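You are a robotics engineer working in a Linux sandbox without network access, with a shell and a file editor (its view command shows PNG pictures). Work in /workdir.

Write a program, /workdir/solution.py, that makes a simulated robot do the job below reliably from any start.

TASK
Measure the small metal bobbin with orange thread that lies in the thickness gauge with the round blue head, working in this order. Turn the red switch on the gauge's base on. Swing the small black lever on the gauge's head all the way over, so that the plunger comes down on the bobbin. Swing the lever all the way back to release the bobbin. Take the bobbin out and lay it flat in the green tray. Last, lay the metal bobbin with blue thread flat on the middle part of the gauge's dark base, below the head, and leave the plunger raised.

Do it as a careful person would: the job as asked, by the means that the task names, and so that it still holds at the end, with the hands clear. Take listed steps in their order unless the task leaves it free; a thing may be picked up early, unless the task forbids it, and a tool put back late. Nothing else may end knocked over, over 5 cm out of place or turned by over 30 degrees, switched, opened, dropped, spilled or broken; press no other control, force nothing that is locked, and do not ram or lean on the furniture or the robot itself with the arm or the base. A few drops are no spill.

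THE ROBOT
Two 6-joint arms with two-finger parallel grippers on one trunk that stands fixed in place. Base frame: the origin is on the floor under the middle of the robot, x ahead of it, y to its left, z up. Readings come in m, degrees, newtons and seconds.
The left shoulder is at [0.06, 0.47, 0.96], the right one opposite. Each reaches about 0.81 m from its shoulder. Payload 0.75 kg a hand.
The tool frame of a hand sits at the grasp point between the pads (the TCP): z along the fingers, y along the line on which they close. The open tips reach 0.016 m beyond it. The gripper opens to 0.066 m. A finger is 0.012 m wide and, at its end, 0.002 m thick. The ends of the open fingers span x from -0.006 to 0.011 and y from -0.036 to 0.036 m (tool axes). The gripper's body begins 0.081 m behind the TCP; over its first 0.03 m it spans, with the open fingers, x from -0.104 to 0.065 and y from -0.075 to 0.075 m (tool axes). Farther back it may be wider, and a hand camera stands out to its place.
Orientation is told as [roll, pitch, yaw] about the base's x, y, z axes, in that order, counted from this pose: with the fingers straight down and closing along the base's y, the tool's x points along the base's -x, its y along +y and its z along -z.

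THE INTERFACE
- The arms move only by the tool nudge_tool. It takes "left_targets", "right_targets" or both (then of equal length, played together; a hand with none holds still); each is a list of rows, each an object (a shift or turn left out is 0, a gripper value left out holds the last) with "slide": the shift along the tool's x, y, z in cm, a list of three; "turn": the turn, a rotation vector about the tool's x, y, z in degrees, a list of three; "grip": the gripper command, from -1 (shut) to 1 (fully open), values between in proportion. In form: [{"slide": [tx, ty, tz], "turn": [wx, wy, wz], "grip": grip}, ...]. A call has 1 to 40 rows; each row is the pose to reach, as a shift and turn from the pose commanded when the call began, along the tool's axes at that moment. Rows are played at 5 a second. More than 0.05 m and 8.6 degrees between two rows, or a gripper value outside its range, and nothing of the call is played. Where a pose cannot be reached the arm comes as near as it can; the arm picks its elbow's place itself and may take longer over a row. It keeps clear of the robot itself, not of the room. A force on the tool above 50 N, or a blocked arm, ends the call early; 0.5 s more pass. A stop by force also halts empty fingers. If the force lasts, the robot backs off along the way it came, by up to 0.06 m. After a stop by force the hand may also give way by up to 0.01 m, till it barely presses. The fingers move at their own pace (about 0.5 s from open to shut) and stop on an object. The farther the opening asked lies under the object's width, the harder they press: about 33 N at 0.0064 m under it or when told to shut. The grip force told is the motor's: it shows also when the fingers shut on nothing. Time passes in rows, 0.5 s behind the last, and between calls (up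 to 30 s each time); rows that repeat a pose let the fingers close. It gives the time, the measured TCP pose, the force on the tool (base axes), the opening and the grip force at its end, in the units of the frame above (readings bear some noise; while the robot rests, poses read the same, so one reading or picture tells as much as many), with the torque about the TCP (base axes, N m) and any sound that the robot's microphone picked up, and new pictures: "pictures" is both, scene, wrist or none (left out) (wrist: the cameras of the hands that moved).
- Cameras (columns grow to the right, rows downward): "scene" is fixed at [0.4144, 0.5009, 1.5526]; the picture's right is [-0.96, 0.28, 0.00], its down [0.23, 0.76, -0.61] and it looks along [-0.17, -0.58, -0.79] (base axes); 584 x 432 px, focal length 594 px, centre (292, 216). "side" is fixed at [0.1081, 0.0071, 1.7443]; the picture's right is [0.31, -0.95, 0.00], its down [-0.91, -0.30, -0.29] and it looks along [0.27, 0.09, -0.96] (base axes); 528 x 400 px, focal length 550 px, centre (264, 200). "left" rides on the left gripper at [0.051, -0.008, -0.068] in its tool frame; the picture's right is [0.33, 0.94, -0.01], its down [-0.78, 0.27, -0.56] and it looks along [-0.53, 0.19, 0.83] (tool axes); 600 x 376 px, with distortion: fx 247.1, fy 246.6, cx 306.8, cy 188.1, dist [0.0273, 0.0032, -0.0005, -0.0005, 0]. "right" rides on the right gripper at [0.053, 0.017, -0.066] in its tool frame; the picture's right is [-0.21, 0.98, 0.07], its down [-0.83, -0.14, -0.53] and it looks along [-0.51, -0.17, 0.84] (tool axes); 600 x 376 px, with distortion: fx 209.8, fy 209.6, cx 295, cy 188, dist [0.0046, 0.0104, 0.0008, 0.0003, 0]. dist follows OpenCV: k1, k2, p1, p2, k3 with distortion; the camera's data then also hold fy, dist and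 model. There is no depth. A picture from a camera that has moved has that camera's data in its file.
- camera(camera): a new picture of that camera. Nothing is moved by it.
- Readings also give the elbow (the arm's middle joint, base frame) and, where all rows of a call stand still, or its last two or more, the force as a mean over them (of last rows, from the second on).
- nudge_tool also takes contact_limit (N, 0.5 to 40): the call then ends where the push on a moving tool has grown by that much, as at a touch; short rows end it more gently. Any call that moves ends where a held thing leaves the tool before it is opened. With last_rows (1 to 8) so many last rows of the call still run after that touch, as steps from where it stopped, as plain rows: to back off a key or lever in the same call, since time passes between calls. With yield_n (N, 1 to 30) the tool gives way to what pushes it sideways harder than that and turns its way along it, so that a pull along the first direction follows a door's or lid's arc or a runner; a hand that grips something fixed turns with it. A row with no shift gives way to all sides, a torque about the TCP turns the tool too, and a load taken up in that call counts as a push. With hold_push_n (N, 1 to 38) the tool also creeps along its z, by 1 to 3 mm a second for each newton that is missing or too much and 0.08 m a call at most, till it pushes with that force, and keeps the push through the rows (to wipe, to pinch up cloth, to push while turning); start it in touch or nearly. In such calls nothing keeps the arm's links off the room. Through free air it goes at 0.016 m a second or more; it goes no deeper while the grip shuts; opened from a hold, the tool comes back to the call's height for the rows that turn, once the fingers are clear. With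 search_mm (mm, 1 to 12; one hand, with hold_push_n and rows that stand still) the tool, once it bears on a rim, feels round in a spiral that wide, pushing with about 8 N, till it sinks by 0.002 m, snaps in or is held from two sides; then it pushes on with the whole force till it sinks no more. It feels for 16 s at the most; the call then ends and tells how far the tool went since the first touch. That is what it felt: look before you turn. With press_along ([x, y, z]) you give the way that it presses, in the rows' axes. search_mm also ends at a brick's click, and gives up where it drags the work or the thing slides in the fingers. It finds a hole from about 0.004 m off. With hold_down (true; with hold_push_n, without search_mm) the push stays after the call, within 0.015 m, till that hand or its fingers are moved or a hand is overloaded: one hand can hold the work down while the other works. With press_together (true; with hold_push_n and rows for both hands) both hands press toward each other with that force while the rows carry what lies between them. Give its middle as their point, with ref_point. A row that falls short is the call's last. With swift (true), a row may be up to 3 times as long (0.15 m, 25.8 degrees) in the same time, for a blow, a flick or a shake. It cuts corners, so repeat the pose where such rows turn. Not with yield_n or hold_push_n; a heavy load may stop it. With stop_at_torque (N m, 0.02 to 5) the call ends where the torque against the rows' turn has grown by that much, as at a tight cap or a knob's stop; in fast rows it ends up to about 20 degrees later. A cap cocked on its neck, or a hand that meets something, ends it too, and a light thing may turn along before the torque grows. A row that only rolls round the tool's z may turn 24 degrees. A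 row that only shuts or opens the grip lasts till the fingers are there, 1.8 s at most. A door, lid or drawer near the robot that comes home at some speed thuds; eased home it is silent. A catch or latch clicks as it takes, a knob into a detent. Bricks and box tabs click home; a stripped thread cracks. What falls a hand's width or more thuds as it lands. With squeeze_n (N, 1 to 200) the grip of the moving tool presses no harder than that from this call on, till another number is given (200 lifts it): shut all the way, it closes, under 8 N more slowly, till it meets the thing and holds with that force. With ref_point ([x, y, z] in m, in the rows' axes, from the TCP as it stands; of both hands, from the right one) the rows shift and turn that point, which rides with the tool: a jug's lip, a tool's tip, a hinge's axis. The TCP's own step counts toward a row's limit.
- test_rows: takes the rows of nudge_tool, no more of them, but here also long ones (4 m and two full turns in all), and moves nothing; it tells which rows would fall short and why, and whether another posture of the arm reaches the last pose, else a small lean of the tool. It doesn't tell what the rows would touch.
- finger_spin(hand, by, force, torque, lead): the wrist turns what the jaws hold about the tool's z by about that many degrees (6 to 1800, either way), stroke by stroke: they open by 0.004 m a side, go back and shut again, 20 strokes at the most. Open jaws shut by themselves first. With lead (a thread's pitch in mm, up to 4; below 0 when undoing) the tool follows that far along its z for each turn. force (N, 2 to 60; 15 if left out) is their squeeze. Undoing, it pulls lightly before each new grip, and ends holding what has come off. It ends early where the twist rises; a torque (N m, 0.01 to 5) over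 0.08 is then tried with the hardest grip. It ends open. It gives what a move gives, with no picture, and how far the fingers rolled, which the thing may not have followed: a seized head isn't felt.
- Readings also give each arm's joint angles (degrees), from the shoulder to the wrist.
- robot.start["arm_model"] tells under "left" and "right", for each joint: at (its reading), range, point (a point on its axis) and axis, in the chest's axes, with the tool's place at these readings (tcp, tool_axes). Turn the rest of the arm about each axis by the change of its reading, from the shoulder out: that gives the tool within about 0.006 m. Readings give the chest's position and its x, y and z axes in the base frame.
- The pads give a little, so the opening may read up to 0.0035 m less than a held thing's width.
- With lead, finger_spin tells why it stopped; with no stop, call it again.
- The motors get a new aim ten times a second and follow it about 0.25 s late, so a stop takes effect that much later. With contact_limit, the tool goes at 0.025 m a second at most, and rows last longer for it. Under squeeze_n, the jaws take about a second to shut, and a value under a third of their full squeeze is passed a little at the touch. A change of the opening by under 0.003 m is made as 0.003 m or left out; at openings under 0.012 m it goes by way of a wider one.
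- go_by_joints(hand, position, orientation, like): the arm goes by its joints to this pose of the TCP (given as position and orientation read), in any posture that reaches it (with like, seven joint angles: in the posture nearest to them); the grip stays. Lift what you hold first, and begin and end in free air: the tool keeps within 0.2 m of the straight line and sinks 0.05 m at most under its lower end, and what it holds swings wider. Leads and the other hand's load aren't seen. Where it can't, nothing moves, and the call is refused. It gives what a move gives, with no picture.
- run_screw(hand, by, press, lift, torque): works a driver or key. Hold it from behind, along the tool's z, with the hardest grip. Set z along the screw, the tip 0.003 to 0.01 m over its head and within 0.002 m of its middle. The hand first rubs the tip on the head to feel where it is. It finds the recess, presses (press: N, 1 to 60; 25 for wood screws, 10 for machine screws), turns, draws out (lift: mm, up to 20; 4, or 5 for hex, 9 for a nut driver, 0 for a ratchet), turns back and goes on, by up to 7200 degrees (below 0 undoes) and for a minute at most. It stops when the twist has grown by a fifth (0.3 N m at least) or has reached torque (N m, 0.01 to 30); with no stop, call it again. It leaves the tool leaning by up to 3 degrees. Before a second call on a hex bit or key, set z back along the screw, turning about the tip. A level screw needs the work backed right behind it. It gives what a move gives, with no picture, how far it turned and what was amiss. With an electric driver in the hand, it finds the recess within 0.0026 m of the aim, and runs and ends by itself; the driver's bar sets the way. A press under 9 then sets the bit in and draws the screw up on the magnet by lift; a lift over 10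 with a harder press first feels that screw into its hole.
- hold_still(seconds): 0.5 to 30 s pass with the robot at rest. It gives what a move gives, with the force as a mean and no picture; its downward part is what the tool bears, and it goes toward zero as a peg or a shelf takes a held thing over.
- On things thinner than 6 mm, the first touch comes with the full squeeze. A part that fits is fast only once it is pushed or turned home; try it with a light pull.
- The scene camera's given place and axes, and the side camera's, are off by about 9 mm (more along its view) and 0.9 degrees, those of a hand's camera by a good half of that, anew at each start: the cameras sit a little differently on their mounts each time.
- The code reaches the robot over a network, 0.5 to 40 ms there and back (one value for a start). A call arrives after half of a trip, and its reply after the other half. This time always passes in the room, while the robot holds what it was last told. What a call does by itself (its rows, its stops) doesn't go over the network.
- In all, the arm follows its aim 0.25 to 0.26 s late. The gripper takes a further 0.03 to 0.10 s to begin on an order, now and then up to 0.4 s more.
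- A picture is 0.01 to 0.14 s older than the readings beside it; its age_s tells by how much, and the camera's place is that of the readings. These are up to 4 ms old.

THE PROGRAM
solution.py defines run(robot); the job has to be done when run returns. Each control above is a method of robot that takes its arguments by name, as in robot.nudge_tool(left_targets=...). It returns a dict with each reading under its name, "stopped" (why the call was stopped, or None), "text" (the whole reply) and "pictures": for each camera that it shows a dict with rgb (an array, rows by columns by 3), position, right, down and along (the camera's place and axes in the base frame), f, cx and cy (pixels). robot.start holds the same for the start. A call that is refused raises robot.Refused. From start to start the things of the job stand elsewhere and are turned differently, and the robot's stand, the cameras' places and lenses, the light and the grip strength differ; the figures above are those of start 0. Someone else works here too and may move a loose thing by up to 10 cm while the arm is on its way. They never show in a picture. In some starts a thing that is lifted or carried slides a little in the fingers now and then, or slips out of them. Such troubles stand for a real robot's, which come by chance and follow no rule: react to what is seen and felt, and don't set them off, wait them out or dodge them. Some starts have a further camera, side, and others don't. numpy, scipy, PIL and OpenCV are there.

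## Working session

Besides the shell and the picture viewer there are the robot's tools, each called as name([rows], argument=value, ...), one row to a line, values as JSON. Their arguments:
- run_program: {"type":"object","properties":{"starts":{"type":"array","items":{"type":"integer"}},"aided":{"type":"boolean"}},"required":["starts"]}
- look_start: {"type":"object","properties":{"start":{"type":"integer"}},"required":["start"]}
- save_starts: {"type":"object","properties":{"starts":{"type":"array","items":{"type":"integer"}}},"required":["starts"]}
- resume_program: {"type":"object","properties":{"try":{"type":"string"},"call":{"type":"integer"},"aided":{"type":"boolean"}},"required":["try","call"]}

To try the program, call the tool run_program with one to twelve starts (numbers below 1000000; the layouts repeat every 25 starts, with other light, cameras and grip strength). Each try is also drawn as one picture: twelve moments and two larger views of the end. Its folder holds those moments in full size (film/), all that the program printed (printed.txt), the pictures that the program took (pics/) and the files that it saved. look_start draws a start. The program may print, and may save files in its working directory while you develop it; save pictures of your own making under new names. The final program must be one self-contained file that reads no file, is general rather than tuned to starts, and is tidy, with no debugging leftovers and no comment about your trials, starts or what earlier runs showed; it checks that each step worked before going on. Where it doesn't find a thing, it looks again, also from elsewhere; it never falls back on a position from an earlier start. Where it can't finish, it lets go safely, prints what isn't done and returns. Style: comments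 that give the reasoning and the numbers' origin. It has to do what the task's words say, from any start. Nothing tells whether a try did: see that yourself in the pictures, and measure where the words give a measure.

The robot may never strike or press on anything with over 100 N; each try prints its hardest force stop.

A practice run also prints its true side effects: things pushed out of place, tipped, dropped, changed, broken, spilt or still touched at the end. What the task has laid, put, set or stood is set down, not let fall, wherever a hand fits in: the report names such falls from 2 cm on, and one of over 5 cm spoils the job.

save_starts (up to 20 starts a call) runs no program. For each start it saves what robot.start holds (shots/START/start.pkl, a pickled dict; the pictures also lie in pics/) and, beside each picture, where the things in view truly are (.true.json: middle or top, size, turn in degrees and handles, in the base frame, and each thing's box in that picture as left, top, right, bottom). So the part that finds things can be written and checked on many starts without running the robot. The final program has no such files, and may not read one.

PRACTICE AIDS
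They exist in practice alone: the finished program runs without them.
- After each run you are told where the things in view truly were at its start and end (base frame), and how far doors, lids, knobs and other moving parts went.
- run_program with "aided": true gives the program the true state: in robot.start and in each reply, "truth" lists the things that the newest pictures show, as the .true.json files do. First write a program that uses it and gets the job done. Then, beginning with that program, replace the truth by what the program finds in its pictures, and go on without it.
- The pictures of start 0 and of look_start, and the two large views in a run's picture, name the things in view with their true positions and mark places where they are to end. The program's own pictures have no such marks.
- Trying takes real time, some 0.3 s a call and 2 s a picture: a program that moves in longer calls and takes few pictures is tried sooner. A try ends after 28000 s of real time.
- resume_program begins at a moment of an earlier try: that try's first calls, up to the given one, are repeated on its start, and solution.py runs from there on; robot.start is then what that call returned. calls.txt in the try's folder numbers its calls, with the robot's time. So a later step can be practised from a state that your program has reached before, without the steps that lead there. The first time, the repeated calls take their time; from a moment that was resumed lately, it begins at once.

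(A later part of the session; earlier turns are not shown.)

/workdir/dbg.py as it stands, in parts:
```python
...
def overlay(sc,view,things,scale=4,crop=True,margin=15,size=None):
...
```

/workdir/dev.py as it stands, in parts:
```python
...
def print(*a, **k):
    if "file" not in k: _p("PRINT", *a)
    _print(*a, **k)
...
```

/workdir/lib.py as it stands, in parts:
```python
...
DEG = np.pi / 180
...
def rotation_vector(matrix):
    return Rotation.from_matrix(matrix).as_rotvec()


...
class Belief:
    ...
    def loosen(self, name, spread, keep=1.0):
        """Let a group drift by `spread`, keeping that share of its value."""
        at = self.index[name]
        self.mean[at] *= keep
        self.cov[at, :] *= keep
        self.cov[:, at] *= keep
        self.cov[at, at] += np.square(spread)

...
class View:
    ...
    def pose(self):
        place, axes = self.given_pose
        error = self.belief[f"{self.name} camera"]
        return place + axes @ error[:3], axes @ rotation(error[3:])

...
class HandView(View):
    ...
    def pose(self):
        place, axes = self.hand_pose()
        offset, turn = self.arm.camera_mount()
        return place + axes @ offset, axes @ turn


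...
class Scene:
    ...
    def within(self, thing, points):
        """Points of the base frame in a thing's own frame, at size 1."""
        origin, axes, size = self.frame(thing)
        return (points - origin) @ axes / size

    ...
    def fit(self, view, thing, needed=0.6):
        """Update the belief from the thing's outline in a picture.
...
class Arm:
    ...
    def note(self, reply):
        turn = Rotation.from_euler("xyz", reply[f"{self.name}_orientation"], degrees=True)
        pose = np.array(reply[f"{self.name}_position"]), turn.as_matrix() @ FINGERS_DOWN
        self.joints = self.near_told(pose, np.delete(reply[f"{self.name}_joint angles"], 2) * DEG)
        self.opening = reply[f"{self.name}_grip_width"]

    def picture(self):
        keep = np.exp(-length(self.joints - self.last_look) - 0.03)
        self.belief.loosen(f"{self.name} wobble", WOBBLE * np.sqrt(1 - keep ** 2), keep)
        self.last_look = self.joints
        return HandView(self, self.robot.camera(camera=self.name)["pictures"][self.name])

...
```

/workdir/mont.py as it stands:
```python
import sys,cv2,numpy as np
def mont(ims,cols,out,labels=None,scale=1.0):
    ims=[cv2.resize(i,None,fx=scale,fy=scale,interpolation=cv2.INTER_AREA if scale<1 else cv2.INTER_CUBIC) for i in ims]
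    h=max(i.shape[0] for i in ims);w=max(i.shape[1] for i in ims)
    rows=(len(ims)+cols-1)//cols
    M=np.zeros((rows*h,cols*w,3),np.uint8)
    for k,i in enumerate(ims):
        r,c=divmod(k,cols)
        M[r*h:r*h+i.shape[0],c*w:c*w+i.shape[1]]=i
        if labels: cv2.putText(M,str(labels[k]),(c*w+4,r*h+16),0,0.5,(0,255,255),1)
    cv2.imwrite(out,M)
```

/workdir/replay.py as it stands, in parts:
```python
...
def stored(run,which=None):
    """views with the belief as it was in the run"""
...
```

run_program(starts=[0,1,3,6,7,8,9,11,112,114,115,116], aided=true)

```text
start 0: the program ran to its end; ended at 582 s after 214 calls; force stops 0; side effects: none; picture: runs/013_start0/film.png
truly, at the start (base frame, m): thickness gauge power switch middle [0.421, -0.008, 0.775], turned to 0.0 degrees (shut 0.0, open 90.0); thickness gauge lift lever middle [0.432, 0.072, 0.913], turned to 70.0 degrees (shut 0.0, open 70.0); bobbin middle [0.44, 0.038, 0.768], turned -175.0 degrees; green work tray top [0.496, -0.172, 0.74], turned 1.0 degrees; bobbin middle [0.33, 0.174, 0.74], turned -54.0 degrees; thickness gauge anvil top [0.44, 0.038, 0.764], turned -85.0 degrees; thickness gauge plunger middle [0.44, 0.031, 0.819], slid to 0.0183 (shut 0.0, open 0.019); thickness gauge middle [0.463, 0.033, 0.842], turned -85.0 degrees; work tray middle [0.496, -0.172, 0.754], turned 1.0 degrees
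truly, at the end (base frame, m): thickness gauge power switch middle [0.419, -0.008, 0.775], turned to 90.0 degrees (shut 0.0, open 90.0); thickness gauge lift lever middle [0.433, 0.071, 0.913], turned to 70.0 degrees (shut 0.0, open 70.0); bobbin middle [0.497, -0.171, 0.744], turned 167.0 degrees; green work tray top [0.496, -0.172, 0.74], turned 1.0 degrees; bobbin middle [0.44, 0.031, 0.768], turned -119.0 degrees; thickness gauge anvil top [0.44, 0.038, 0.764], turned -88.0 degrees
truly, parts that move: thickness gauge power switch turns from 0 (shut) to 90 (open) degrees: 0 at the start, 0 to 90 on the way, 90 at the end; thickness gauge lift lever turns from 0 (shut) to 70 (open) degrees: 70 at the start, 0.9 to 70 on the way, 70 at the end; thickness gauge plunger slides from 0 (shut) to 19 (open) mm: 18.3 at the start, 7.8 to 18.3 on the way, 18 at the end; multimeter range dial turns from 0 (shut) to 120 (open) degrees: 0 at the start, 0 to 0 on the way, 0 at the end; cooling fan rotor turns from 0 (shut) to 360 (open) degrees: 0 at the start, 0 to 0 on the way, 0 at the end; snap press lever turns from 0 (shut) to 55 (open) degrees: -0 at the start, -0 to -0 on the way, -0 at the end; snap press ram slides from 0 (shut) to 28 (open) mm: -0 at the start, -0 to -0 on the way, -0 at the end
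Done.

start 1: the program ran to its end; ended at 500 s after 201 calls; force stops 0; side effects: none; picture: runs/013_start1/film.png
truly, at the start (base frame, m): thickness gauge power switch middle [0.443, -0.251, 0.871], turned to 0.0 degrees (shut 0.0, open 90.0); thickness gauge lift lever middle [0.47, -0.165, 1.025], turned to 70.0 degrees (shut 0.0, open 70.0); bobbin middle [0.473, -0.203, 0.864], turned 175.0 degrees; green work tray top [0.414, -0.534, 0.832], turned 66.0 degrees; bobbin middle [0.42, -0.034, 0.833], turned 13.0 degrees; thickness gauge anvil top [0.473, -0.203, 0.859], turned -95.0 degrees; thickness gauge plunger middle [0.472, -0.212, 0.921], slid to 0.0204 (shut 0.0, open 0.022); thickness gauge middle [0.498, -0.214, 0.947], turned -95.0 degrees; work tray middle [0.414, -0.534, 0.849], turned 66.0 degrees
truly, at the end (base frame, m): thickness gauge power switch middle [0.442, -0.247, 0.871], turned to 90.0 degrees (shut 0.0, open 90.0); thickness gauge lift lever middle [0.472, -0.163, 1.025], turned to 70.0 degrees (shut 0.0, open 70.0); bobbin middle [0.417, -0.535, 0.837], turned 124.0 degrees; green work tray top [0.414, -0.534, 0.832], turned 66.0 degrees; bobbin middle [0.472, -0.207, 0.864], turned -6.0 degrees; thickness gauge anvil top [0.473, -0.201, 0.859], turned -97.0 degrees; work tray middle [0.414, -0.534, 0.849], turned 66.0 degrees; thickness gauge plunger middle [0.472, -0.209, 0.921], slid to 0.0202 (shut 0.0, open 0.022)
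truly, parts that move: thickness gauge power switch turns from 0 (shut) to 90 (open) degrees: 0 at the start, 0 to 90 on the way, 90 at the end; thickness gauge lift lever turns from 0 (shut) to 70 (open) degrees: 70 at the start, -0 to 70 on the way, 70 at the end; thickness gauge plunger slides from 0 (shut) to 22 (open) mm: 20.4 at the start, 8.8 to 20.4 on the way, 20.2 at the end; multimeter range dial turns from 0 (shut) to 120 (open) degrees: 0 at the start, 0 to 0 on the way, 0 at the end; snap press lever turns from 0 (shut) to 55 (open) degrees: -0 at the start, -0 to -0 on the way, -0 at the end; fuses drawer slides from 0 (shut) to 337 (open) mm: 0 at the start, 0 to 0 on the way, 0 at the end; snap press ram slides from 0 (shut) to 31 (open) mm: -0 at the start, -0 to -0 on the way, -0 at the end; cooling fan rotor turns from 0 (shut) to 360 (open) degrees: -0 at the start, -0 to -0 on the way, -0 at the end
Starting the step over: the hand camera does not find the gauge.
Starting the step over: the hand camera does not find the gauge.
Done.

start 3: the program ran to its end; ended at 414 s after 201 calls; force stops 0; side effects: none; picture: runs/013_start3/film.png
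truly, at the start (base frame, m): thickness gauge power switch middle [0.468, -0.162, 0.784], turned to 0.0 degrees (shut 0.0, open 90.0); thickness gauge lift lever middle [0.54, -0.126, 0.923], turned to 70.0 degrees (shut 0.0, open 70.0); bobbin middle [0.517, -0.152, 0.777], turned 130.0 degrees; green work tray top [0.356, -0.263, 0.749], turned 26.0 degrees; bobbin middle [0.54, -0.03, 0.749], turned -63.0 degrees; thickness gauge anvil top [0.517, -0.152, 0.773], turned -140.0 degrees; work tray middle [0.356, -0.263, 0.764], turned 26.0 degrees; thickness gauge plunger middle [0.511, -0.156, 0.829], slid to 0.0184 (shut 0.0, open 0.02); thickness gauge middle [0.526, -0.174, 0.852], turned -140.0 degrees; multimeter range dial middle [0.498, -0.445, 0.784], turned to 0.0 degrees (shut 0.0, open 120.0); cartridge fuse middle [0.372, -0.484, 0.754], turned -140.0 degrees; cartridge fuse middle [0.384, -0.498, 0.754], turned -140.0 degrees; fuse tray middle [0.384, -0.498, 0.752], turned -140.0 degrees; multimeter middle [0.501, -0.449, 0.763], turned -140.0 degrees; cartridge fuse middle [0.396, -0.512, 0.754], turned -140.0 degrees
truly, at the end (base frame, m): thickness gauge power switch middle [0.469, -0.16, 0.784], turned to 90.0 degrees (shut 0.0, open 90.0); thickness gauge lift lever middle [0.541, -0.124, 0.923], turned to 70.0 degrees (shut 0.0, open 70.0); bobbin middle [0.353, -0.262, 0.753], turned 114.0 degrees; green work tray top [0.356, -0.263, 0.749], turned 26.0 degrees; bobbin middle [0.509, -0.144, 0.777], turned -114.0 degrees; thickness gauge anvil top [0.518, -0.15, 0.773], turned -141.0 degrees; cooling fan rotor middle [0.283, -0.595, 0.758], turned to -0.0 degrees (shut 0.0, open 360.0); cooling fan middle [0.283, -0.595, 0.757],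 turned -133.0 degrees; cartridge fuse middle [0.372, -0.484, 0.754], turned -140.0 degrees; cartridge fuse middle [0.384, -0.498, 0.754], turned -140.0 degrees; fuse tray middle [0.384, -0.498, 0.752], turned -140.0 degrees; cartridge fuse middle [0.396, -0.512, 0.754], turned -140.0 degrees
truly, parts that move: thickness gauge power switch turns from 0 (shut) to 90 (open) degrees: 0 at the start, 0 to 90 on the way, 90 at the end; thickness gauge lift lever turns from 0 (shut) to 70 (open) degrees: 70 at the start, -0 to 70 on the way, 70 at the end; thickness gauge plunger slides from 0 (shut) to 20 (open) mm: 18.4 at the start, 7.9 to 18.4 on the way, 18.3 at the end; multimeter range dial turns from 0 (shut) to 120 (open) degrees: 0 at the start, 0 to 0 on the way, 0 at the end; needles drawer slides from 0 (shut) to 305 (open) mm: 0 at the start, 0 to 0 on the way, 0 at the end; fuses drawer slides from 0 (shut) to 305 (open) mm: 0 at the start, 0 to 0 on the way, 0 at the end; snap press lever turns from 0 (shut) to 55 (open) degrees: -0 at the start, -0 to -0 on the way, -0 at the end; snap press ram slides from 0 (shut) to 28 (open) mm: -0 at the start, -0 to -0 on the way, -0 at the end
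Done.

start 6: the program ran to its end; ended at 469 s after 200 calls; force stops 0; side effects: none; picture: runs/013_start6/film.png
truly, at the start (base frame, m): thickness gauge power switch middle [0.53, -0.011, 0.878], turned to 0.0 degrees (shut 0.0, open 90.0); thickness gauge lift lever middle [0.544, 0.079, 1.035], turned to 70.0 degrees (shut 0.0, open 70.0); bobbin middle [0.553, 0.041, 0.871], turned -176.0 degrees; green work tray top [0.508, -0.22, 0.839], turned 108.0 degrees; bobbin middle [0.415, 0.167, 0.84], turned 21.0 degrees; thickness gauge anvil top [0.553, 0.041, 0.866], turned -86.0 degrees
truly, at the end (base frame, m): thickness gauge power switch middle [0.53, -0.011, 0.878], turned to 90.0 degrees (shut 0.0, open 90.0); thickness gauge lift lever middle [0.545, 0.079, 1.035], turned to 70.0 degrees (shut 0.0, open 70.0); bobbin middle [0.506, -0.222, 0.844], turned 108.0 degrees; green work tray top [0.508, -0.22, 0.839], turned 108.0 degrees; bobbin middle [0.55, 0.032, 0.871], turned -9.0 degrees; thickness gauge anvil top [0.553, 0.04, 0.866], turned -87.0 degrees
truly, parts that move: thickness gauge power switch turns from 0 (shut) to 90 (open) degrees: 0 at the start, 0 to 90 on the way, 90 at the end; thickness gauge lift lever turns from 0 (shut) to 70 (open) degrees: 70 at the start, -0 to 70 on the way, 70 at the end; thickness gauge plunger slides from 0 (shut) to 22 (open) mm: 20.7 at the start, 8.9 to 20.7 on the way, 20.4 at the end; multimeter range dial turns from 0 (shut) to 120 (open) degrees: 0 at the start, 0 to 0 on the way, 0 at the end; fuses drawer slides from 0 (shut) to 343 (open) mm: 0 at the start, 0 to 0 on the way, 0 at the end; needles drawer slides from 0 (shut) to 343 (open) mm: 0 at the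 start, 0 to 0 on the way, 0 at the end; cooling fan rotor turns from 0 (shut) to 360 (open) degrees: -0 at the start, -0 to -0 on the way, -0 at the end
Starting the step over: things do not stand where the move was planned for.
Done.

start 7: the program ran to its end; ended at 750 s after 275 calls; force stops 0; side effects: none; picture: runs/013_start7/film.png
truly, at the start (base frame, m): thickness gauge power switch middle [0.383, -0.014, 0.779], turned to 0.0 degrees (shut 0.0, open 90.0); thickness gauge lift lever middle [0.407, 0.063, 0.918], turned to 70.0 degrees (shut 0.0, open 70.0); bobbin middle [0.41, 0.029, 0.772], turned 176.0 degrees; green work tray top [0.371, -0.229, 0.744], turned -40.0 degrees; bobbin middle [0.339, 0.111, 0.744], turned -106.0 degrees; thickness gauge anvil top [0.41, 0.029, 0.768], turned -94.0 degrees; thickness gauge plunger middle [0.409, 0.021, 0.824], slid to 0.0184 (shut 0.0, open 0.02); thickness gauge middle [0.433, 0.02, 0.847], turned -94.0 degrees; work tray middle [0.371, -0.229, 0.759], turned -40.0 degrees
truly, at the end (base frame, m): thickness gauge power switch middle [0.383, -0.014, 0.779], turned to 90.0 degrees (shut 0.0, open 90.0); thickness gauge lift lever middle [0.406, 0.063, 0.918], turned to 70.0 degrees (shut 0.0, open 70.0); bobbin middle [0.37, -0.228, 0.748], turned 131.0 degrees; green work tray top [0.371, -0.229, 0.744], turned -40.0 degrees; bobbin middle [0.406, 0.022, 0.772], turned -34.0 degrees; thickness gauge anvil top [0.409, 0.029, 0.768], turned -94.0 degrees
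truly, parts that move: thickness gauge power switch turns from 0 (shut) to 90 (open) degrees: 0 at the start, 0 to 90 on the way, 90 at the end; thickness gauge lift lever turns from 0 (shut) to 70 (open) degrees: 70 at the start, -0 to 70 on the way, 70 at the end; thickness gauge plunger slides from 0 (shut) to 20 (open) mm: 18.4 at the start, 7.9 to 18.4 on the way, 18.4 at the end; multimeter range dial turns from 0 (shut) to 120 (open) degrees: -0 at the start, -0 to -0 on the way, -0 at the end; snap press lever turns from 0 (shut) to 55 (open) degrees: -0 at the start, -0 to -0 on the way, -0 at the end; snap press ram slides from 0 (shut) to 28 (open) mm: -0 at the start, -0 to -0 on the way, -0 at the end; cooling fan rotor turns from 0 (shut) to 360 (open) degrees: 0 at the start, 0 to 0 on the way, 0 at the end
Starting the step over: the hand camera does not find the gauge.
Done.

start 8: the program ran to its end; ended at 535 s after 219 calls; force stops 0; side effects: none; picture: runs/013_start8/film.png
truly, at the start (base frame, m): thickness gauge power switch middle [0.562, -0.027, 0.811], turned to 0.0 degrees (shut 0.0, open 90.0); thickness gauge lift lever middle [0.576, 0.056, 0.955], turned to 70.0 degrees (shut 0.0, open 70.0); bobbin middle [0.584, 0.02, 0.804], turned -177.0 degrees; green work tray top [0.581, -0.264, 0.774], turned -74.0 degrees; bobbin middle [0.451, 0.146, 0.775], turned -89.0 degrees; thickness gauge anvil top [0.584, 0.02, 0.799], turned -87.0 degrees; thickness gauge plunger middle [0.584, 0.013, 0.857], slid to 0.0191 (shut 0.0, open 0.02)
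truly, at the end (base frame, m): thickness gauge power switch middle [0.56, -0.025, 0.811], turned to 90.0 degrees (shut 0.0, open 90.0); thickness gauge lift lever middle [0.578, 0.057, 0.955], turned to 70.0 degrees (shut 0.0, open 70.0); bobbin middle [0.578, -0.265, 0.779], turned 130.0 degrees; green work tray top [0.581, -0.264, 0.774], turned -74.0 degrees; bobbin middle [0.582, 0.015, 0.804], turned -98.0 degrees; thickness gauge anvil top [0.584, 0.022, 0.799], turned -90.0 degrees
truly, parts that move: thickness gauge power switch turns from 0 (shut) to 90 (open) degrees: 0 at the start, 0 to 90 on the way, 90 at the end; thickness gauge lift lever turns from 0 (shut) to 70 (open) degrees: 70 at the start, -0 to 70 on the way, 70 at the end; thickness gauge plunger slides from 0 (shut) to 20 (open) mm: 19.1 at the start, 8.2 to 19.1 on the way, 18.9 at the end; needles drawer slides from 0 (shut) to 316 (open) mm: 0 at the start, 0 to 0 on the way, 0 at the end; multimeter range dial turns from 0 (shut) to 120 (open) degrees: 0 at the start, 0 to 0 on the way, 0 at the end; fuses drawer slides from 0 (shut) to 316 (open) mm: 0 at the start, 0 to 0 on the way, 0 at the end; snap press lever turns from 0 (shut) to 55 (open) degrees: -0 at the start, -0 to -0 on the way, -0 at the end; snap press ram slides from 0 (shut) to 29 (open) mm: -0 at the start, -0 to -0 on the way, -0 at the end
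Done.

start 9: the program ran to its end; ended at 329 s after 76 calls; force stops 0; side effects: none; picture: runs/013_start9/film.png
truly, at the start (base frame, m): thickness gauge power switch middle [0.481, -0.037, 0.785], turned to 0.0 degrees (shut 0.0, open 90.0); thickness gauge lift lever middle [0.502, 0.04, 0.923], turned to 70.0 degrees (shut 0.0, open 70.0); bobbin middle [0.506, 0.006, 0.778], turned 178.0 degrees; green work tray top [0.428, -0.268, 0.75], turned -135.0 degrees; bobbin middle [0.409, 0.127, 0.751], turned 7.0 degrees; thickness gauge anvil top [0.506, 0.006, 0.774], turned -92.0 degrees; thickness gauge plunger middle [0.506, -0.001, 0.829], slid to 0.0183 (shut 0.0, open 0.019); work tray middle [0.428, -0.268, 0.765], turned -135.0 degrees; thickness gauge middle [0.529, -0.002, 0.853], turned -92.0 degrees
truly, at the end (base frame, m): thickness gauge power switch middle [0.481, -0.037, 0.785], turned to 0.0 degrees (shut 0.0, open 90.0); thickness gauge lift lever middle [0.502, 0.04, 0.923], turned to 70.0 degrees (shut 0.0, open 70.0); bobbin middle [0.506, 0.006, 0.778], turned 178.0 degrees; green work tray top [0.428, -0.268, 0.75], turned -135.0 degrees; bobbin middle [0.409, 0.127, 0.751], turned 7.0 degrees; thickness gauge anvil top [0.506, 0.006, 0.774], turned -92.0 degrees
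truly, parts that move: thickness gauge power switch turns from 0 (shut) to 90 (open) degrees: 0 at the start, 0 to 0 on the way, 0 at the end; thickness gauge lift lever turns from 0 (shut) to 70 (open) degrees: 70 at the start, 70 to 70 on the way, 70 at the end; thickness gauge plunger slides from 0 (shut) to 19 (open) mm: 18.3 at the start, 18.3 to 18.3 on the way, 18.3 at the end; multimeter range dial turns from 0 (shut) to 120 (open) degrees: 0 at the start, 0 to 0 on the way, 0 at the end; snap press lever turns from 0 (shut) to 55 (open) degrees: -0 at the start, -0 to -0 on the way, -0 at the end; snap press ram slides from 0 (shut) to 28 (open) mm: -0 at the start, -0 to -0 on the way, -0 at the end; cooling fan rotor turns from 0 (shut) to 360 (open) degrees: 0 at the start, 0 to 0 on the way, 0 at the end; bench power supply power switch turns from 0 (shut) to 90 (open) degrees: -0 at the start, -0 to -0 on the way, -0 at the end
Starting the step over: the hand camera does not find the gauge.
Starting the step over: the hand camera does not find the gauge.
Starting the step over: the hand camera does not find the gauge.
Starting the step over: the hand camera does not find the gauge.
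Starting the step over: the hand camera does not find the gauge.
Starting the step over: the hand camera does not find the gauge.
Traceback (most recent call last):
  File "solution.py", line 1973, in run
    try: Job(_Rec(robot)).run()
         ~~~~~~~~~~~~~~~~~~~~^^
  File "solution.py", line 1897, in run
    print("Not done: " + "; ".join(label for label, _ in steps) if steps else "Done.")
                         ~~~~~~~~~^^^^^^^^^^^^^^^^^^^^^^^^^^^^^
  File "solution.py", line 1897, in <genexpr>
    print("Not done: " + "; ".join(label for label, _ in steps) if steps else "Done.")
                                             ^^^^^^^^
ValueError: too many values to unpack (expected 2)

start 11: the program ran to its end; ended at 586 s after 289 calls; force stops 0; side effects: none; picture: runs/013_start11/film.png
truly, at the start (base frame, m): thickness gauge power switch middle [0.672, -0.549, 0.89], turned to 0.0 degrees (shut 0.0, open 90.0); thickness gauge lift lever middle [0.683, -0.458, 1.047], turned to 70.0 degrees (shut 0.0, open 70.0); bobbin middle [0.693, -0.496, 0.882], turned -174.0 degrees; green work tray top [0.712, -0.71, 0.85], turned -122.0 degrees; bobbin middle [0.6, -0.345, 0.851], turned 36.0 degrees; thickness gauge anvil top [0.693, -0.496, 0.877], turned -84.0 degrees
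truly, at the end (base frame, m): thickness gauge power switch middle [0.651, -0.55, 0.89], turned to 90.0 degrees (shut 0.0, open 90.0); thickness gauge lift lever middle [0.655, -0.458, 1.047], turned to 68.8 degrees (shut 0.0, open 70.0); bobbin middle [0.681, -0.69, 0.855], turned -163.0 degrees; green work tray top [0.712, -0.71, 0.85], turned -122.0 degrees; bobbin middle [0.668, -0.504, 0.882], turned -35.0 degrees; thickness gauge anvil top [0.668, -0.495, 0.877], turned -80.0 degrees
truly, parts that move: thickness gauge power switch turns from 0 (shut) to 90 (open) degrees: 0 at the start, 0 to 90 on the way, 90 at the end; thickness gauge lift lever turns from 0 (shut) to 70 (open) degrees: 70 at the start, -0 to 70 on the way, 68.8 at the end; thickness gauge plunger slides from 0 (shut) to 22 (open) mm: 20.9 at the start, 9 to 20.9 on the way, 20.4 at the end; multimeter range dial turns from 0 (shut) to 120 (open) degrees: 0 at the start, 0 to 0 on the way, 0 at the end; fuses drawer slides from 0 (shut) to 346 (open) mm: 0 at the start, 0 to 0 on the way, 0 at the end; snap press lever turns from 0 (shut) to 55 (open) degrees: -0 at the start, -0 to -0 on the way, -0 at the end; bobbins drawer slides from 0 (shut) to 346 (open) mm: 0 at the start, 0 to 0 on the way, 0 at the end; needles drawer slides from 0 (shut) to 346 (open) mm: 0 at the start, 0 to 0 on the way, 0 at the end
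Starting the step over: things do not stand where the move was planned for.
Done.

start 112: the program ran to its end; ended at 385 s after 183 calls; force stops 0; side effects: none; picture: runs/013_start112/film.png
truly, at the start (base frame, m): thickness gauge power switch middle [0.671, -0.437, 0.799], turned to 0.0 degrees (shut 0.0, open 90.0); thickness gauge lift lever middle [0.695, -0.358, 0.94], turned to 70.0 degrees (shut 0.0, open 70.0); bobbin middle [0.698, -0.393, 0.792], turned 175.0 degrees; green work tray top [0.682, -0.627, 0.763], turned -99.0 degrees; bobbin middle [0.699, -0.255, 0.764], turned 115.0 degrees; thickness gauge anvil top [0.698, -0.393, 0.788], turned -95.0 degrees
truly, at the end (base frame, m): thickness gauge power switch middle [0.671, -0.435, 0.799], turned to 90.0 degrees (shut 0.0, open 90.0); thickness gauge lift lever middle [0.694, -0.356, 0.94], turned to 70.0 degrees (shut 0.0, open 70.0); bobbin middle [0.65, -0.623, 0.768], turned -147.0 degrees; green work tray top [0.682, -0.627, 0.763], turned -99.0 degrees; bobbin middle [0.695, -0.398, 0.792], turned 85.0 degrees; thickness gauge anvil top [0.698, -0.391, 0.788], turned -94.0 degrees
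truly, parts that move: thickness gauge power switch turns from 0 (shut) to 90 (open) degrees: 0 at the start, 0 to 90 on the way, 90 at the end; thickness gauge lift lever turns from 0 (shut) to 70 (open) degrees: 70 at the start, -0 to 70 on the way, 70 at the end; thickness gauge plunger slides from 0 (shut) to 20 (open) mm: 18.7 at the start, 8 to 18.7 on the way, 18.5 at the end; needles drawer slides from 0 (shut) to 309 (open) mm: 0 at the start, 0 to 0 on the way, 0 at the end; multimeter range dial turns from 0 (shut) to 120 (open) degrees: -0 at the start, -0 to -0 on the way, -0 at the end; fuses drawer slides from 0 (shut) to 309 (open) mm: 0 at the start, 0 to 0 on the way, 0 at the end; snap press lever turns from 0 (shut) to 55 (open) degrees: -0 at the start, -0 to -0 on the way, -0 at the end; snap press ram slides from 0 (shut) to 29 (open) mm: -0 at the start, -0 to -0 on the way, -0 at the end
Done.

start 114: the program ran to its end; ended at 509 s after 208 calls; force stops 0; side effects: none; picture: runs/013_start114/film.png
truly, at the start (base frame, m): thickness gauge power switch middle [0.548, -0.051, 0.868], turned to 0.0 degrees (shut 0.0, open 90.0); thickness gauge lift lever middle [0.573, 0.035, 1.022], turned to 70.0 degrees (shut 0.0, open 70.0); bobbin middle [0.577, -0.004, 0.861], turned 176.0 degrees; green work tray top [0.567, -0.331, 0.83], turned -90.0 degrees; bobbin middle [0.525, 0.201, 0.83], turned -161.0 degrees; thickness gauge anvil top [0.577, -0.004, 0.856], turned -94.0 degrees; thickness gauge plunger middle [0.576, -0.012, 0.918], slid to 0.0204 (shut 0.0, open 0.022)
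truly, at the end (base frame, m): thickness gauge power switch middle [0.548, -0.051, 0.868], turned to 90.0 degrees (shut 0.0, open 90.0); thickness gauge lift lever middle [0.575, 0.034, 1.022], turned to 69.7 degrees (shut 0.0, open 70.0); bobbin middle [0.571, -0.329, 0.834], turned 115.0 degrees; green work tray top [0.567, -0.331, 0.83], turned -90.0 degrees; bobbin middle [0.577, -0.01, 0.861], turned 174.0 degrees; thickness gauge anvil top [0.578, -0.004, 0.856], turned -95.0 degrees
truly, parts that move: thickness gauge power switch turns from 0 (shut) to 90 (open) degrees: 0 at the start, 0 to 90 on the way, 90 at the end; thickness gauge lift lever turns from 0 (shut) to 70 (open) degrees: 70 at the start, -0 to 70 on the way, 69.7 at the end; thickness gauge plunger slides from 0 (shut) to 22 (open) mm: 20.4 at the start, 8.8 to 20.4 on the way, 20 at the end; multimeter range dial turns from 0 (shut) to 120 (open) degrees: 0 at the start, 0 to 0 on the way, 0 at the end; fuses drawer slides from 0 (shut) to 337 (open) mm: 0 at the start, 0 to 0 on the way, 0 at the end; snap press ram slides from 0 (shut) to 31 (open) mm: -0 at the start, -0 to -0 on the way, -0 at the end; cooling fan rotor turns from 0 (shut) to 360 (open) degrees: -0 at the start, -0 to -0 on the way, -0 at the end
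Done.

start 115: the program ran to its end; ended at 349 s after 167 calls; force stops 0; side effects: none; picture: runs/013_start115/film.png
truly, at the start (base frame, m): thickness gauge power switch middle [0.37, -0.196, 0.864], turned to 0.0 degrees (shut 0.0, open 90.0); thickness gauge lift lever middle [0.391, -0.11, 1.017], turned to 70.0 degrees (shut 0.0, open 70.0); bobbin middle [0.396, -0.148, 0.857], turned 179.0 degrees; green work tray top [0.384, -0.356, 0.826], turned -135.0 degrees; bobbin middle [0.39, 0.036, 0.826], turned 121.0 degrees; thickness gauge anvil top [0.396, -0.148, 0.852], turned -91.0 degrees; thickness gauge plunger middle [0.396, -0.156, 0.914], slid to 0.0203 (shut 0.0, open 0.022); thickness gauge middle [0.422, -0.157, 0.94], turned -91.0 degrees; work tray middle [0.384, -0.356, 0.842], turned -135.0 degrees; thread cone middle [0.621, 0.453, 0.888], turned 176.0 degrees
truly, at the end (base frame, m): thickness gauge power switch middle [0.369, -0.196, 0.864], turned to 90.0 degrees (shut 0.0, open 90.0); thickness gauge lift lever middle [0.391, -0.11, 1.017], turned to 70.0 degrees (shut 0.0, open 70.0); bobbin middle [0.385, -0.359, 0.831], turned 134.0 degrees; green work tray top [0.384, -0.356, 0.826], turned -135.0 degrees; bobbin middle [0.395, -0.153, 0.857], turned 101.0 degrees; thickness gauge anvil top [0.396, -0.147, 0.852], turned -92.0 degrees; work tray middle [0.384, -0.356, 0.842], turned -135.0 degrees; thickness gauge plunger middle [0.396, -0.156, 0.913], slid to 0.0201 (shut 0.0, open 0.022)
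truly, parts that move: thickness gauge power switch turns from 0 (shut) to 90 (open) degrees: 0 at the start, 0 to 90 on the way, 90 at the end; thickness gauge lift lever turns from 0 (shut) to 70 (open) degrees: 70 at the start, -0 to 70 on the way, 70 at the end; thickness gauge plunger slides from 0 (shut) to 22 (open) mm: 20.3 at the start, 8.7 to 20.3 on the way, 20.1 at the end; multimeter range dial turns from 0 (shut) to 120 (open) degrees: 0 at the start, 0 to 0 on the way, 0 at the end; fuses drawer slides from 0 (shut) to 335 (open) mm: 0 at the start, 0 to 0 on the way, 0 at the end; snap press lever turns from 0 (shut) to 55 (open) degrees: -0 at the start, -0 to -0 on the way, -0 at the end
Done.

start 116: the program ran to its end; ended at 384 s after 183 calls; force stops 0; side effects: none; picture: runs/013_start116/film.png
truly, at the start (base frame, m): thickness gauge power switch middle [0.616, 0.369, 0.821], turned to 0.0 degrees (shut 0.0, open 90.0); thickness gauge lift lever middle [0.641, 0.45, 0.966], turned to 70.0 degrees (shut 0.0, open 70.0); bobbin middle [0.644, 0.413, 0.814], turned 175.0 degrees; green work tray top [0.628, 0.197, 0.784], turned -3.0 degrees; bobbin middle [0.602, 0.556, 0.785], turned -114.0 degrees; thickness gauge anvil top [0.644, 0.413, 0.809], turned -95.0 degrees; thickness gauge plunger middle [0.643, 0.406, 0.868], slid to 0.0193 (shut 0.0, open 0.02); thickness gauge middle [0.667, 0.404, 0.892], turned -95.0 degrees
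truly, at the end (base frame, m): thickness gauge power switch middle [0.615, 0.37, 0.821], turned to 90.0 degrees (shut 0.0, open 90.0); thickness gauge lift lever middle [0.64, 0.451, 0.966], turned to 70.0 degrees (shut 0.0, open 70.0); bobbin middle [0.631, 0.196, 0.789], turned -158.0 degrees; green work tray top [0.628, 0.197, 0.784], turned -3.0 degrees; bobbin middle [0.643, 0.408, 0.814], turned -104.0 degrees; thickness gauge anvil top [0.643, 0.415, 0.809], turned -94.0 degrees
truly, parts that move: thickness gauge power switch turns from 0 (shut) to 90 (open) degrees: 0 at the start, 0 to 90 on the way, 90 at the end; thickness gauge lift lever turns from 0 (shut) to 70 (open) degrees: 70 at the start, -0 to 70 on the way, 70 at the end; thickness gauge plunger slides from 0 (shut) to 20 (open) mm: 19.3 at the start, 8.3 to 19.3 on the way, 19.1 at the end; multimeter range dial turns from 0 (shut) to 120 (open) degrees: -0 at the start, -0 to -0 on the way, -0 at the end; needles drawer slides from 0 (shut) to 319 (open) mm: 0 at the start, 0 to 0 on the way, 0 at the end; fuses drawer slides from 0 (shut) to 319 (open) mm: 0 at the start, 0 to 0 on the way, 0 at the end; snap press lever turns from 0 (shut) to 55 (open) degrees: -0 at the start, -0 to -0 on the way, -0 at the end; bobbins drawer slides from 0 (shut) to 319 (open) mm: 0 at the start, 0 to 0 on the way, 0 at the end
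Done.
```

```bash
cd /workdir; for s in 9 1 7 6 11; do echo == $s; grep -v "follow err\|swing \|  grip\|find_tray" runs/013_start$s/dev.txt | grep -B3 -A1 "PRINT Start" | cut -c1-170 | head -14; done; grep "TURN" runs/013_start11/dev.txt | cut -c1-130
```

```text
== 9
[9] PLAN right viewing_ways 4.3 [ 0. 65.] q [ 71.  38.  77. -68.  66. -72.]
[11] look ['g0.99', 't0.00'] tip [-102.7    2.6  183.8] corr [0.5 1.2 0.4] k 0.9248
[11] PLAN right switch_ways 3.1 [ 105. -110.   60.    0.] q [  21.   49.   76. -108.  -68.   63.]
[16] PRINT Starting the step over: the hand camera does not find the gauge.
[18] find_gauge True [513.6  -7.5 775.   -2.6  92.7]
--
[21] PLAN right viewing_ways 4.4 [ 0. 65.] q [ 71.  38.  77. 111. -67. 108.]
[23] look ['g0.99', 't0.00'] tip [-102.1    0.8  182.5] corr [ 0.2  0.5 -0.5] k 0.9259
[23] PLAN right switch_ways 3.2 [ 105. -110.   60.    0.] q [  21.   49.   76. -108.  -68.   63.]
[26] PRINT Starting the step over: the hand camera does not find the gauge.
[28] find_gauge True [514.5  -8.2 774.4  -2.6  92.7]
--
[31] PLAN right viewing_ways 4.3 [-15.  75.] q [ 74.  62.  42. 109. -89. 104.]
[33] look ['g0.96', 't0.78'] tip [-105.3   34.7  158.5] corr [ 0.4  0.3 -0.2] k 0.9262
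== 1
[8] PLAN right viewing_ways 4.3 [ 0. 65.] q [ 64.  -3. 120. -74.  64. -68.]
[10] look ['g0.99', 't0.95'] tip [-89.2  -0.9 177.4] corr [ 0.2 -0.8  0.6] k 1.0304
[10] PLAN right switch_ways 3.1 [ 105. -110.   60.    0.] q [  -4.   28.   97. -121.  -81.   58.]
[15] PRINT Starting the step over: the hand camera does not find the gauge.
[17] find_gauge True [ 480.8 -211.9  855.9   -5.1  103.3]
--
[20] PLAN right viewing_ways 4.4 [ 0. 75.] q [ 67.   2. 126.  92. -64. 130.]
[22] look ['g0.98', 't0.96'] tip [-96.9  -0.1 156.5] corr [ 0.  -0.1  0.1] k 1.0324
[22] PLAN right switch_ways 3.3 [ 105. -110.   60.    0.] q [  -4.   28.   97. -121.  -80.   58.]
[26] PRINT Starting the step over: the hand camera does not find the gauge.
[28] find_gauge True [ 482.  -211.9  855.7   -4.9  103.4]
== 7
[11] PLAN right switch_ways 2.4 [ 105. -110.   52.    0.] q [  32.   33.  101. -107.  -53.   60.]
[15] look ['g0.61', 't0.00'] tip [  -9.8 -100.    70.8] corr [-1.7  0.3  3.5] k 0.93
[15] switch None [45.0]
[17] PRINT Starting the step over: the hand camera does not find the gauge.
[20] find_gauge True [409.2  18.8 771.1  -4.4  93. ]
== 6
[68] PLAN left lever_ways 3.9 [-80. -20.   0.  90.] q [ 39.  33.  31.   0.  88. -52.]
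[70] look ['g0.82', 't0.94'] tip [-36.3  69.3 239.6] corr [-1.   0.2 -2.3] k 1.0432
[70] lever 70.2 [70.0] [0.0203]
[70] PRINT Starting the step over: things do not stand where the move was planned for.
[70] PLAN left lever_ways 3.9 [-72.2 -30.    0.   90. ] q [ 34.  24.  51.  11.  73. -59.]
== 11
[116] PLAN right lever_ways 3.6 [-76.7 -30.    0.   90. ] q [ 14.  36.  29. 152. -94. -81.]
[121] look ['g0.78', 't0.98'] tip [-38.6  80.9 233.7] corr [-0.2 -0.3 -0.5] k 1.0526
[121] lever 67.8 [68.4] [0.0202]
[121] PRINT Starting the step over: things do not stand where the move was planned for.
[121] PLAN right lever_ways -0.1 [-21.8   0.   10.    0. ] q [-3. 21. 48. 10. 80. -6.]
[32] TURN 4:4 7:7 11:12 15:15 19:19 22:23 26:27 30:31 34:35 38:38 42:42 46:46 ([46.1, 70.0], ([0.0, 0.0, 0.0], 0.0))
[62] TURN 4:50 8:54 11:57 15:61 19:65 22:68 26:72 30:75 34:79 37:82 41:86 45:90* ([89.9, 70.0], ([0.0, 0.0, 0.0], 0.0))
[89] TURN 4:69 7:68 11:68 14:68 17:68 21:67 25:67 ([90.0, 67.1], ([-9.0, 0.0, 0.0], 2.0))
[112] TURN 4:68 8:68 12:67 15:67 19:67 23:66 ([90.0, 66.4], ([-17.0, 0.0, 0.0], 3.0))
[142] TURN 4:68 8:67 12:67 16:66 20:65 23:64 ([90.0, 64.0], ([-25.0, 0.0, 0.0], 4.0))
[180] TURN 4:66 7:63 11:59 14:56 17:52 21:48 24:44 28:41 31:37 35:34 38:30 42:27 45:23 49:19 52:16 56:12 59:8 63:5 66:2* 69:-0* ([
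[214] TURN 4:2 7:3 10:6 14:9 18:13 21:19 25:23 28:27 32:31 36:34 39:38 43:41 46:45 50:48 53:52 57:56 61:60 64:64 ([90.0, 63.5], ([
```

```bash
cd /workdir && export OMP_NUM_THREADS=1 && cat dbg.py | head -40; cat >> replay.py <<'E'
def before(run,i):
    """the picture of call i, with the belief of the last stored look before it"""
    d=glob.glob(f'runs/{run}')[0]; L=pickle.load(open(d+'/log.pkl','rb'))
    _,j,_,_=next(stored(run,[max(k for k in L[2] if k<i)])); rep=L[1][i-1][2]
    j.arm=a=[a for a in j.arms if a.name in rep['pictures']][0]; a.last_look=a.joints
    a.note([r for _,_,r in L[1][:i] if not isinstance(r,str) and f'{a.name}_position' in r][-1]); j.robot.camera=lambda camera:rep
    return j,a.picture(),rep
E
python3 - <<'E'
from replay import *
ims=[];lab=[]
for run,i in (('013_start9',16),('013_start1',15),('013_start7',17)):
    j,v,rep=before(run,i); print(j.scene.fit(v,'gauge',0.0))
    im,info=overlay(j.scene,v,['gauge','switch'],4,False,25,600); ims.append(im); lab.append(i); print(info)
mont(ims,3,'pics/m1.jpg',lab)
E
```

```text
import cv2,numpy as np
def overlay(sc,view,things,scale=4,crop=True,margin=15,size=None):
    im=cv2.cvtColor(view.rgb.astype(np.uint8),cv2.COLOR_RGB2BGR)
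    im=(255*(im/255.)**0.7).astype(np.uint8)
    big=cv2.resize(im,None,fx=scale,fy=scale,interpolation=cv2.INTER_CUBIC)
    allp=[];info={}
    for t in things:
        o=sc.outline(view,t)
        if o is None: continue
        miss,found=view.edges(o,2)
        hit=found&(abs(miss)<1.2)
        for p,h,f in zip(o.pixels,hit,found):
            q=((p+0.5)*scale-0.5)
            cv2.circle(big,(int(q[0]*16),int(q[1]*16)),16 if scale>1.5 else 8,(0,255,0) if h else ((0,255,255) if f else (0,0,255)),-1,cv2.LINE_AA,4)
        allp.append(o.pixels)
        for n in np.unique(o.parts): info[str(n)]=(int((o.parts==n).sum()),round(float(hit[o.parts==n].mean()),2))
    if crop and allp:
        P=np.vstack(allp); lo=np.maximum(P.min(0)-margin,0)*scale; hi=(P.max(0)+margin)*scale
        big=big[int(lo[1]):int(hi[1]),int(lo[0]):int(hi[0])]
    if size:
        f=size/max(big.shape[:2]); big=cv2.resize(big,None,fx=f,fy=f,interpolation=cv2.INTER_AREA)
    return big,info
0.5931077250177182
{'base': (68, 0.9), 'head': (81, 0.31), 'blade': (25, 0.8)}
0.5249192897497983
{'base': (58, 0.83), 'head': (84, 0.2), 'blade': (26, 0.85)}
0.5258130081300814
{'base': (61, 0.77), 'head': (83, 0.27), 'blade': (29, 0.66)}
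```

View /workdir/pics/m1.jpg

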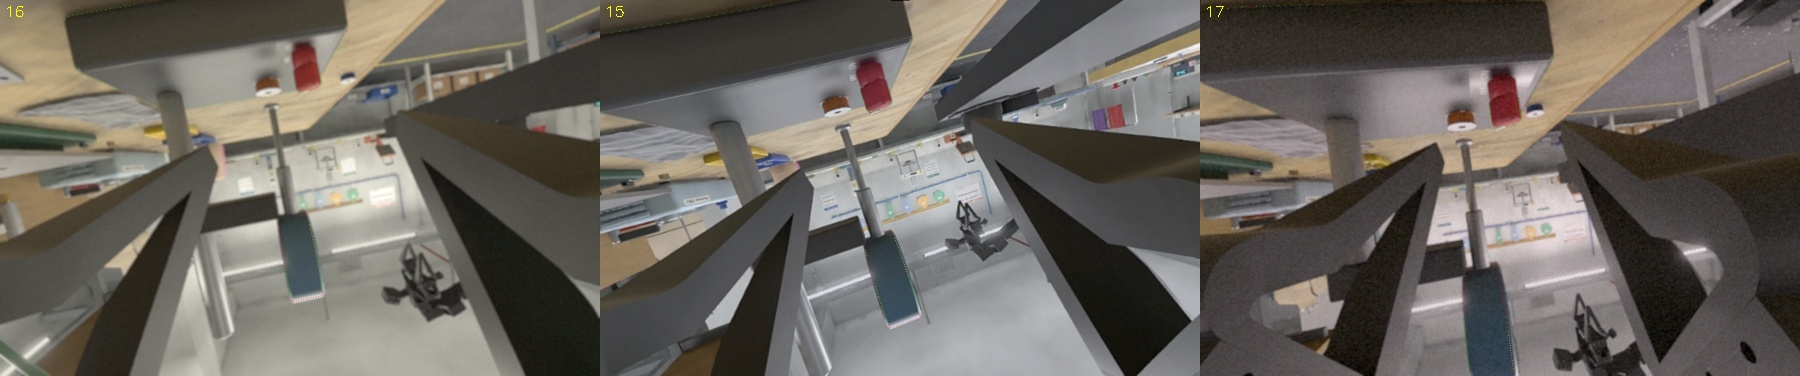

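```bash
cd /workdir && export OMP_NUM_THREADS=1 && python3 - <<'E'
from replay import *
ims=[];lab=[]
for run,i in (('013_start9',16),('013_start1',15)):
  for mode in (0,1):
    j,v,rep=before(run,i); sc=j.scene; t0=sc.within('gauge',v.pose()[0]); R0=v.pose()[1]
    if mode:
        sc.belief.loosen('right wobble',[5e-3]*3+[2*DEG]*3); print(sc.fit(v,'gauge',0.0),t0*1000,(sc.within('gauge',v.pose()[0])-t0)*1000,rotation_vector(v.pose()[1]@R0.T)/DEG)
    else: print(v.joints/DEG,j.arm.joints/DEG,[sc.belief[f'right {n}']/DEG for n in ('zeros','flex')],np.sqrt(np.diag(sc.belief.cov))[sc.belief.index['right zeros']]/DEG)
    im,info=overlay(sc,v,['gauge','switch'],4,False,25,900); ims.append(im); lab.append(i); print(info)
mont(ims,2,'pics/m1.jpg',lab)
E
```

```text
[  20.48   48.98   75.89 -108.14  -67.86   63.41] [  20.5    48.96   75.88 -108.26  -67.79   63.36] [array([ 0.31, -0.14, -0.2 , -3.5 ,  0.76, -0.85]), array([ 0.08, -0.07])] [0.39 0.38 0.48 0.49 0.47 0.54]
{'base': (71, 0.85), 'head': (81, 0.0), 'blade': (25, 0.04)}
0.540847776488012 [   2.4  -203.89   61.4 ] [-0.31  1.98  1.88] [-0.5   0.55 -0.72]
{'base': (71, 0.9), 'display': (4, 0.0), 'head': (83, 0.28), 'blade': (25, 0.88)}
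[  -3.91   27.83   97.45 -121.69  -80.74   57.59] [  -3.89   27.9    97.39 -121.8   -80.81   57.65] [array([ 0.24,  0.05, -0.11, -0.7 , -2.31, -4.49]), array([-0.03,  0.01])] [0.41 0.39 0.37 0.49 0.41 0.47]
{'base': (84, 0.05), 'display': (9, 0.0), 'head': (85, 0.0), 'blade': (28, 0.11)}
0.5249192897497983 [   1.3  -195.72   53.75] [-2.6  -2.55 -0.3 ] [-0.06  0.56  0.41]
{'base': (58, 0.84), 'head': (84, 0.2), 'blade': (26, 0.85)}
```

View /workdir/pics/m1.jpg

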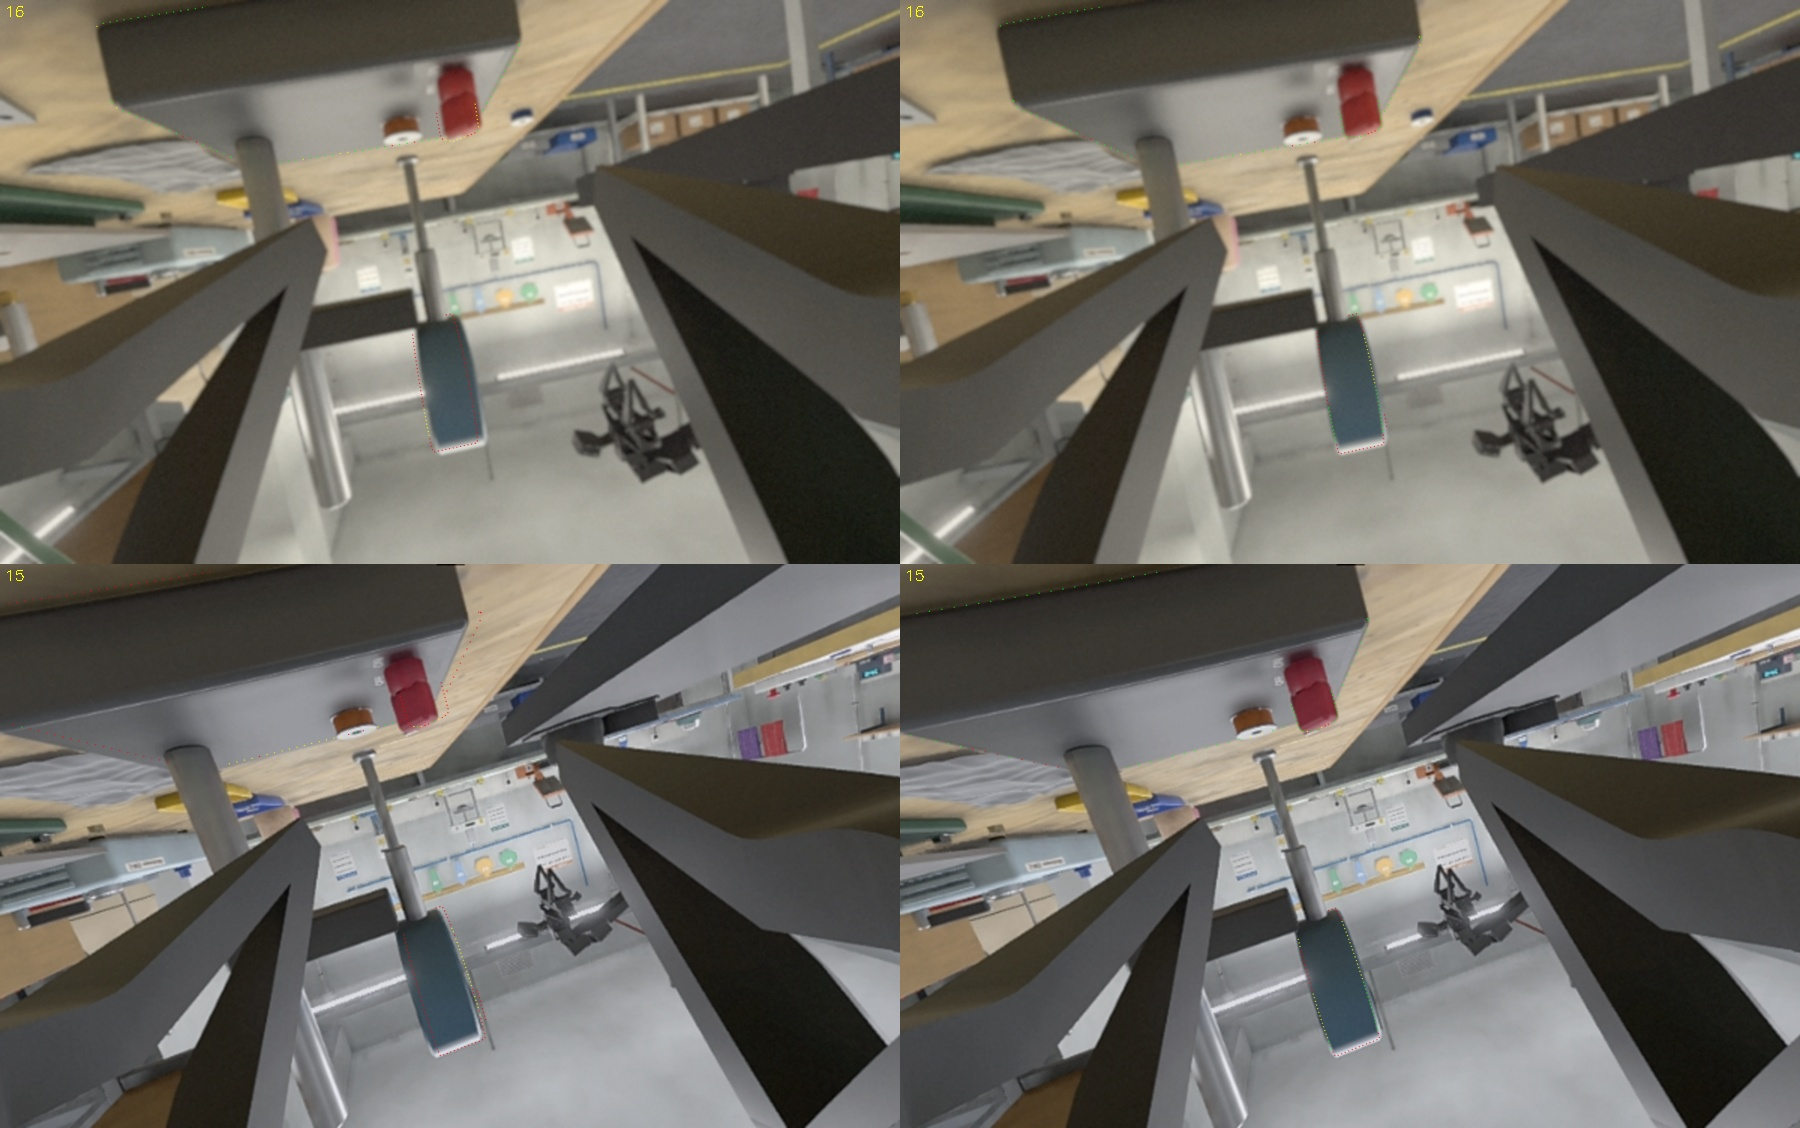

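```bash
cd /workdir && export OMP_NUM_THREADS=1 && cat runs/01[123]*/dev.txt | grep -o "'g0\.[0-9]" | sort | uniq -c | tr '\n' ' '; echo; grep -c find_tray runs/01[123]*/dev.txt | tr '\n' ' ' | sed 's/runs.//g;s/.dev.txt//g'; cat >> replay.py <<'E'
def holding(run):
    L=pickle.load(open(f'runs/{run}/log.pkl','rb')); return [i for i,v in L[2].items() if v[5]<.0235]
E
python3 - <<'E'
from replay import *
ims=[];lab=[]
for run in ('013_start0','012_start10','013_start114'):
  for i,j,v,rep in stored(run,holding(run)[:4]):
    im,info=overlay(j.scene,v,['tray'],2,False,25,480); ims.append(im); lab.append(i)
mont(ims,4,'pics/m1.jpg',lab)
E
```

```text
     39 'g0.0       2 'g0.1       1 'g0.2       3 'g0.4      11 'g0.5      23 'g0.6      51 'g0.7      96 'g0.8     281 'g0.9 
011_start2:1 011_start5:1 012_start10:1 012_start11:1 012_start13:1 012_start19:1 012_start20:1 012_start4:1 013_start0:1 013_start1:3 013_start11:1 013_start112:1 013_start114:1 013_start115:1 013_start116:1 013_start3:1 013_start6:1 013_start7:2 013_start8:1 013_start9:7 
```

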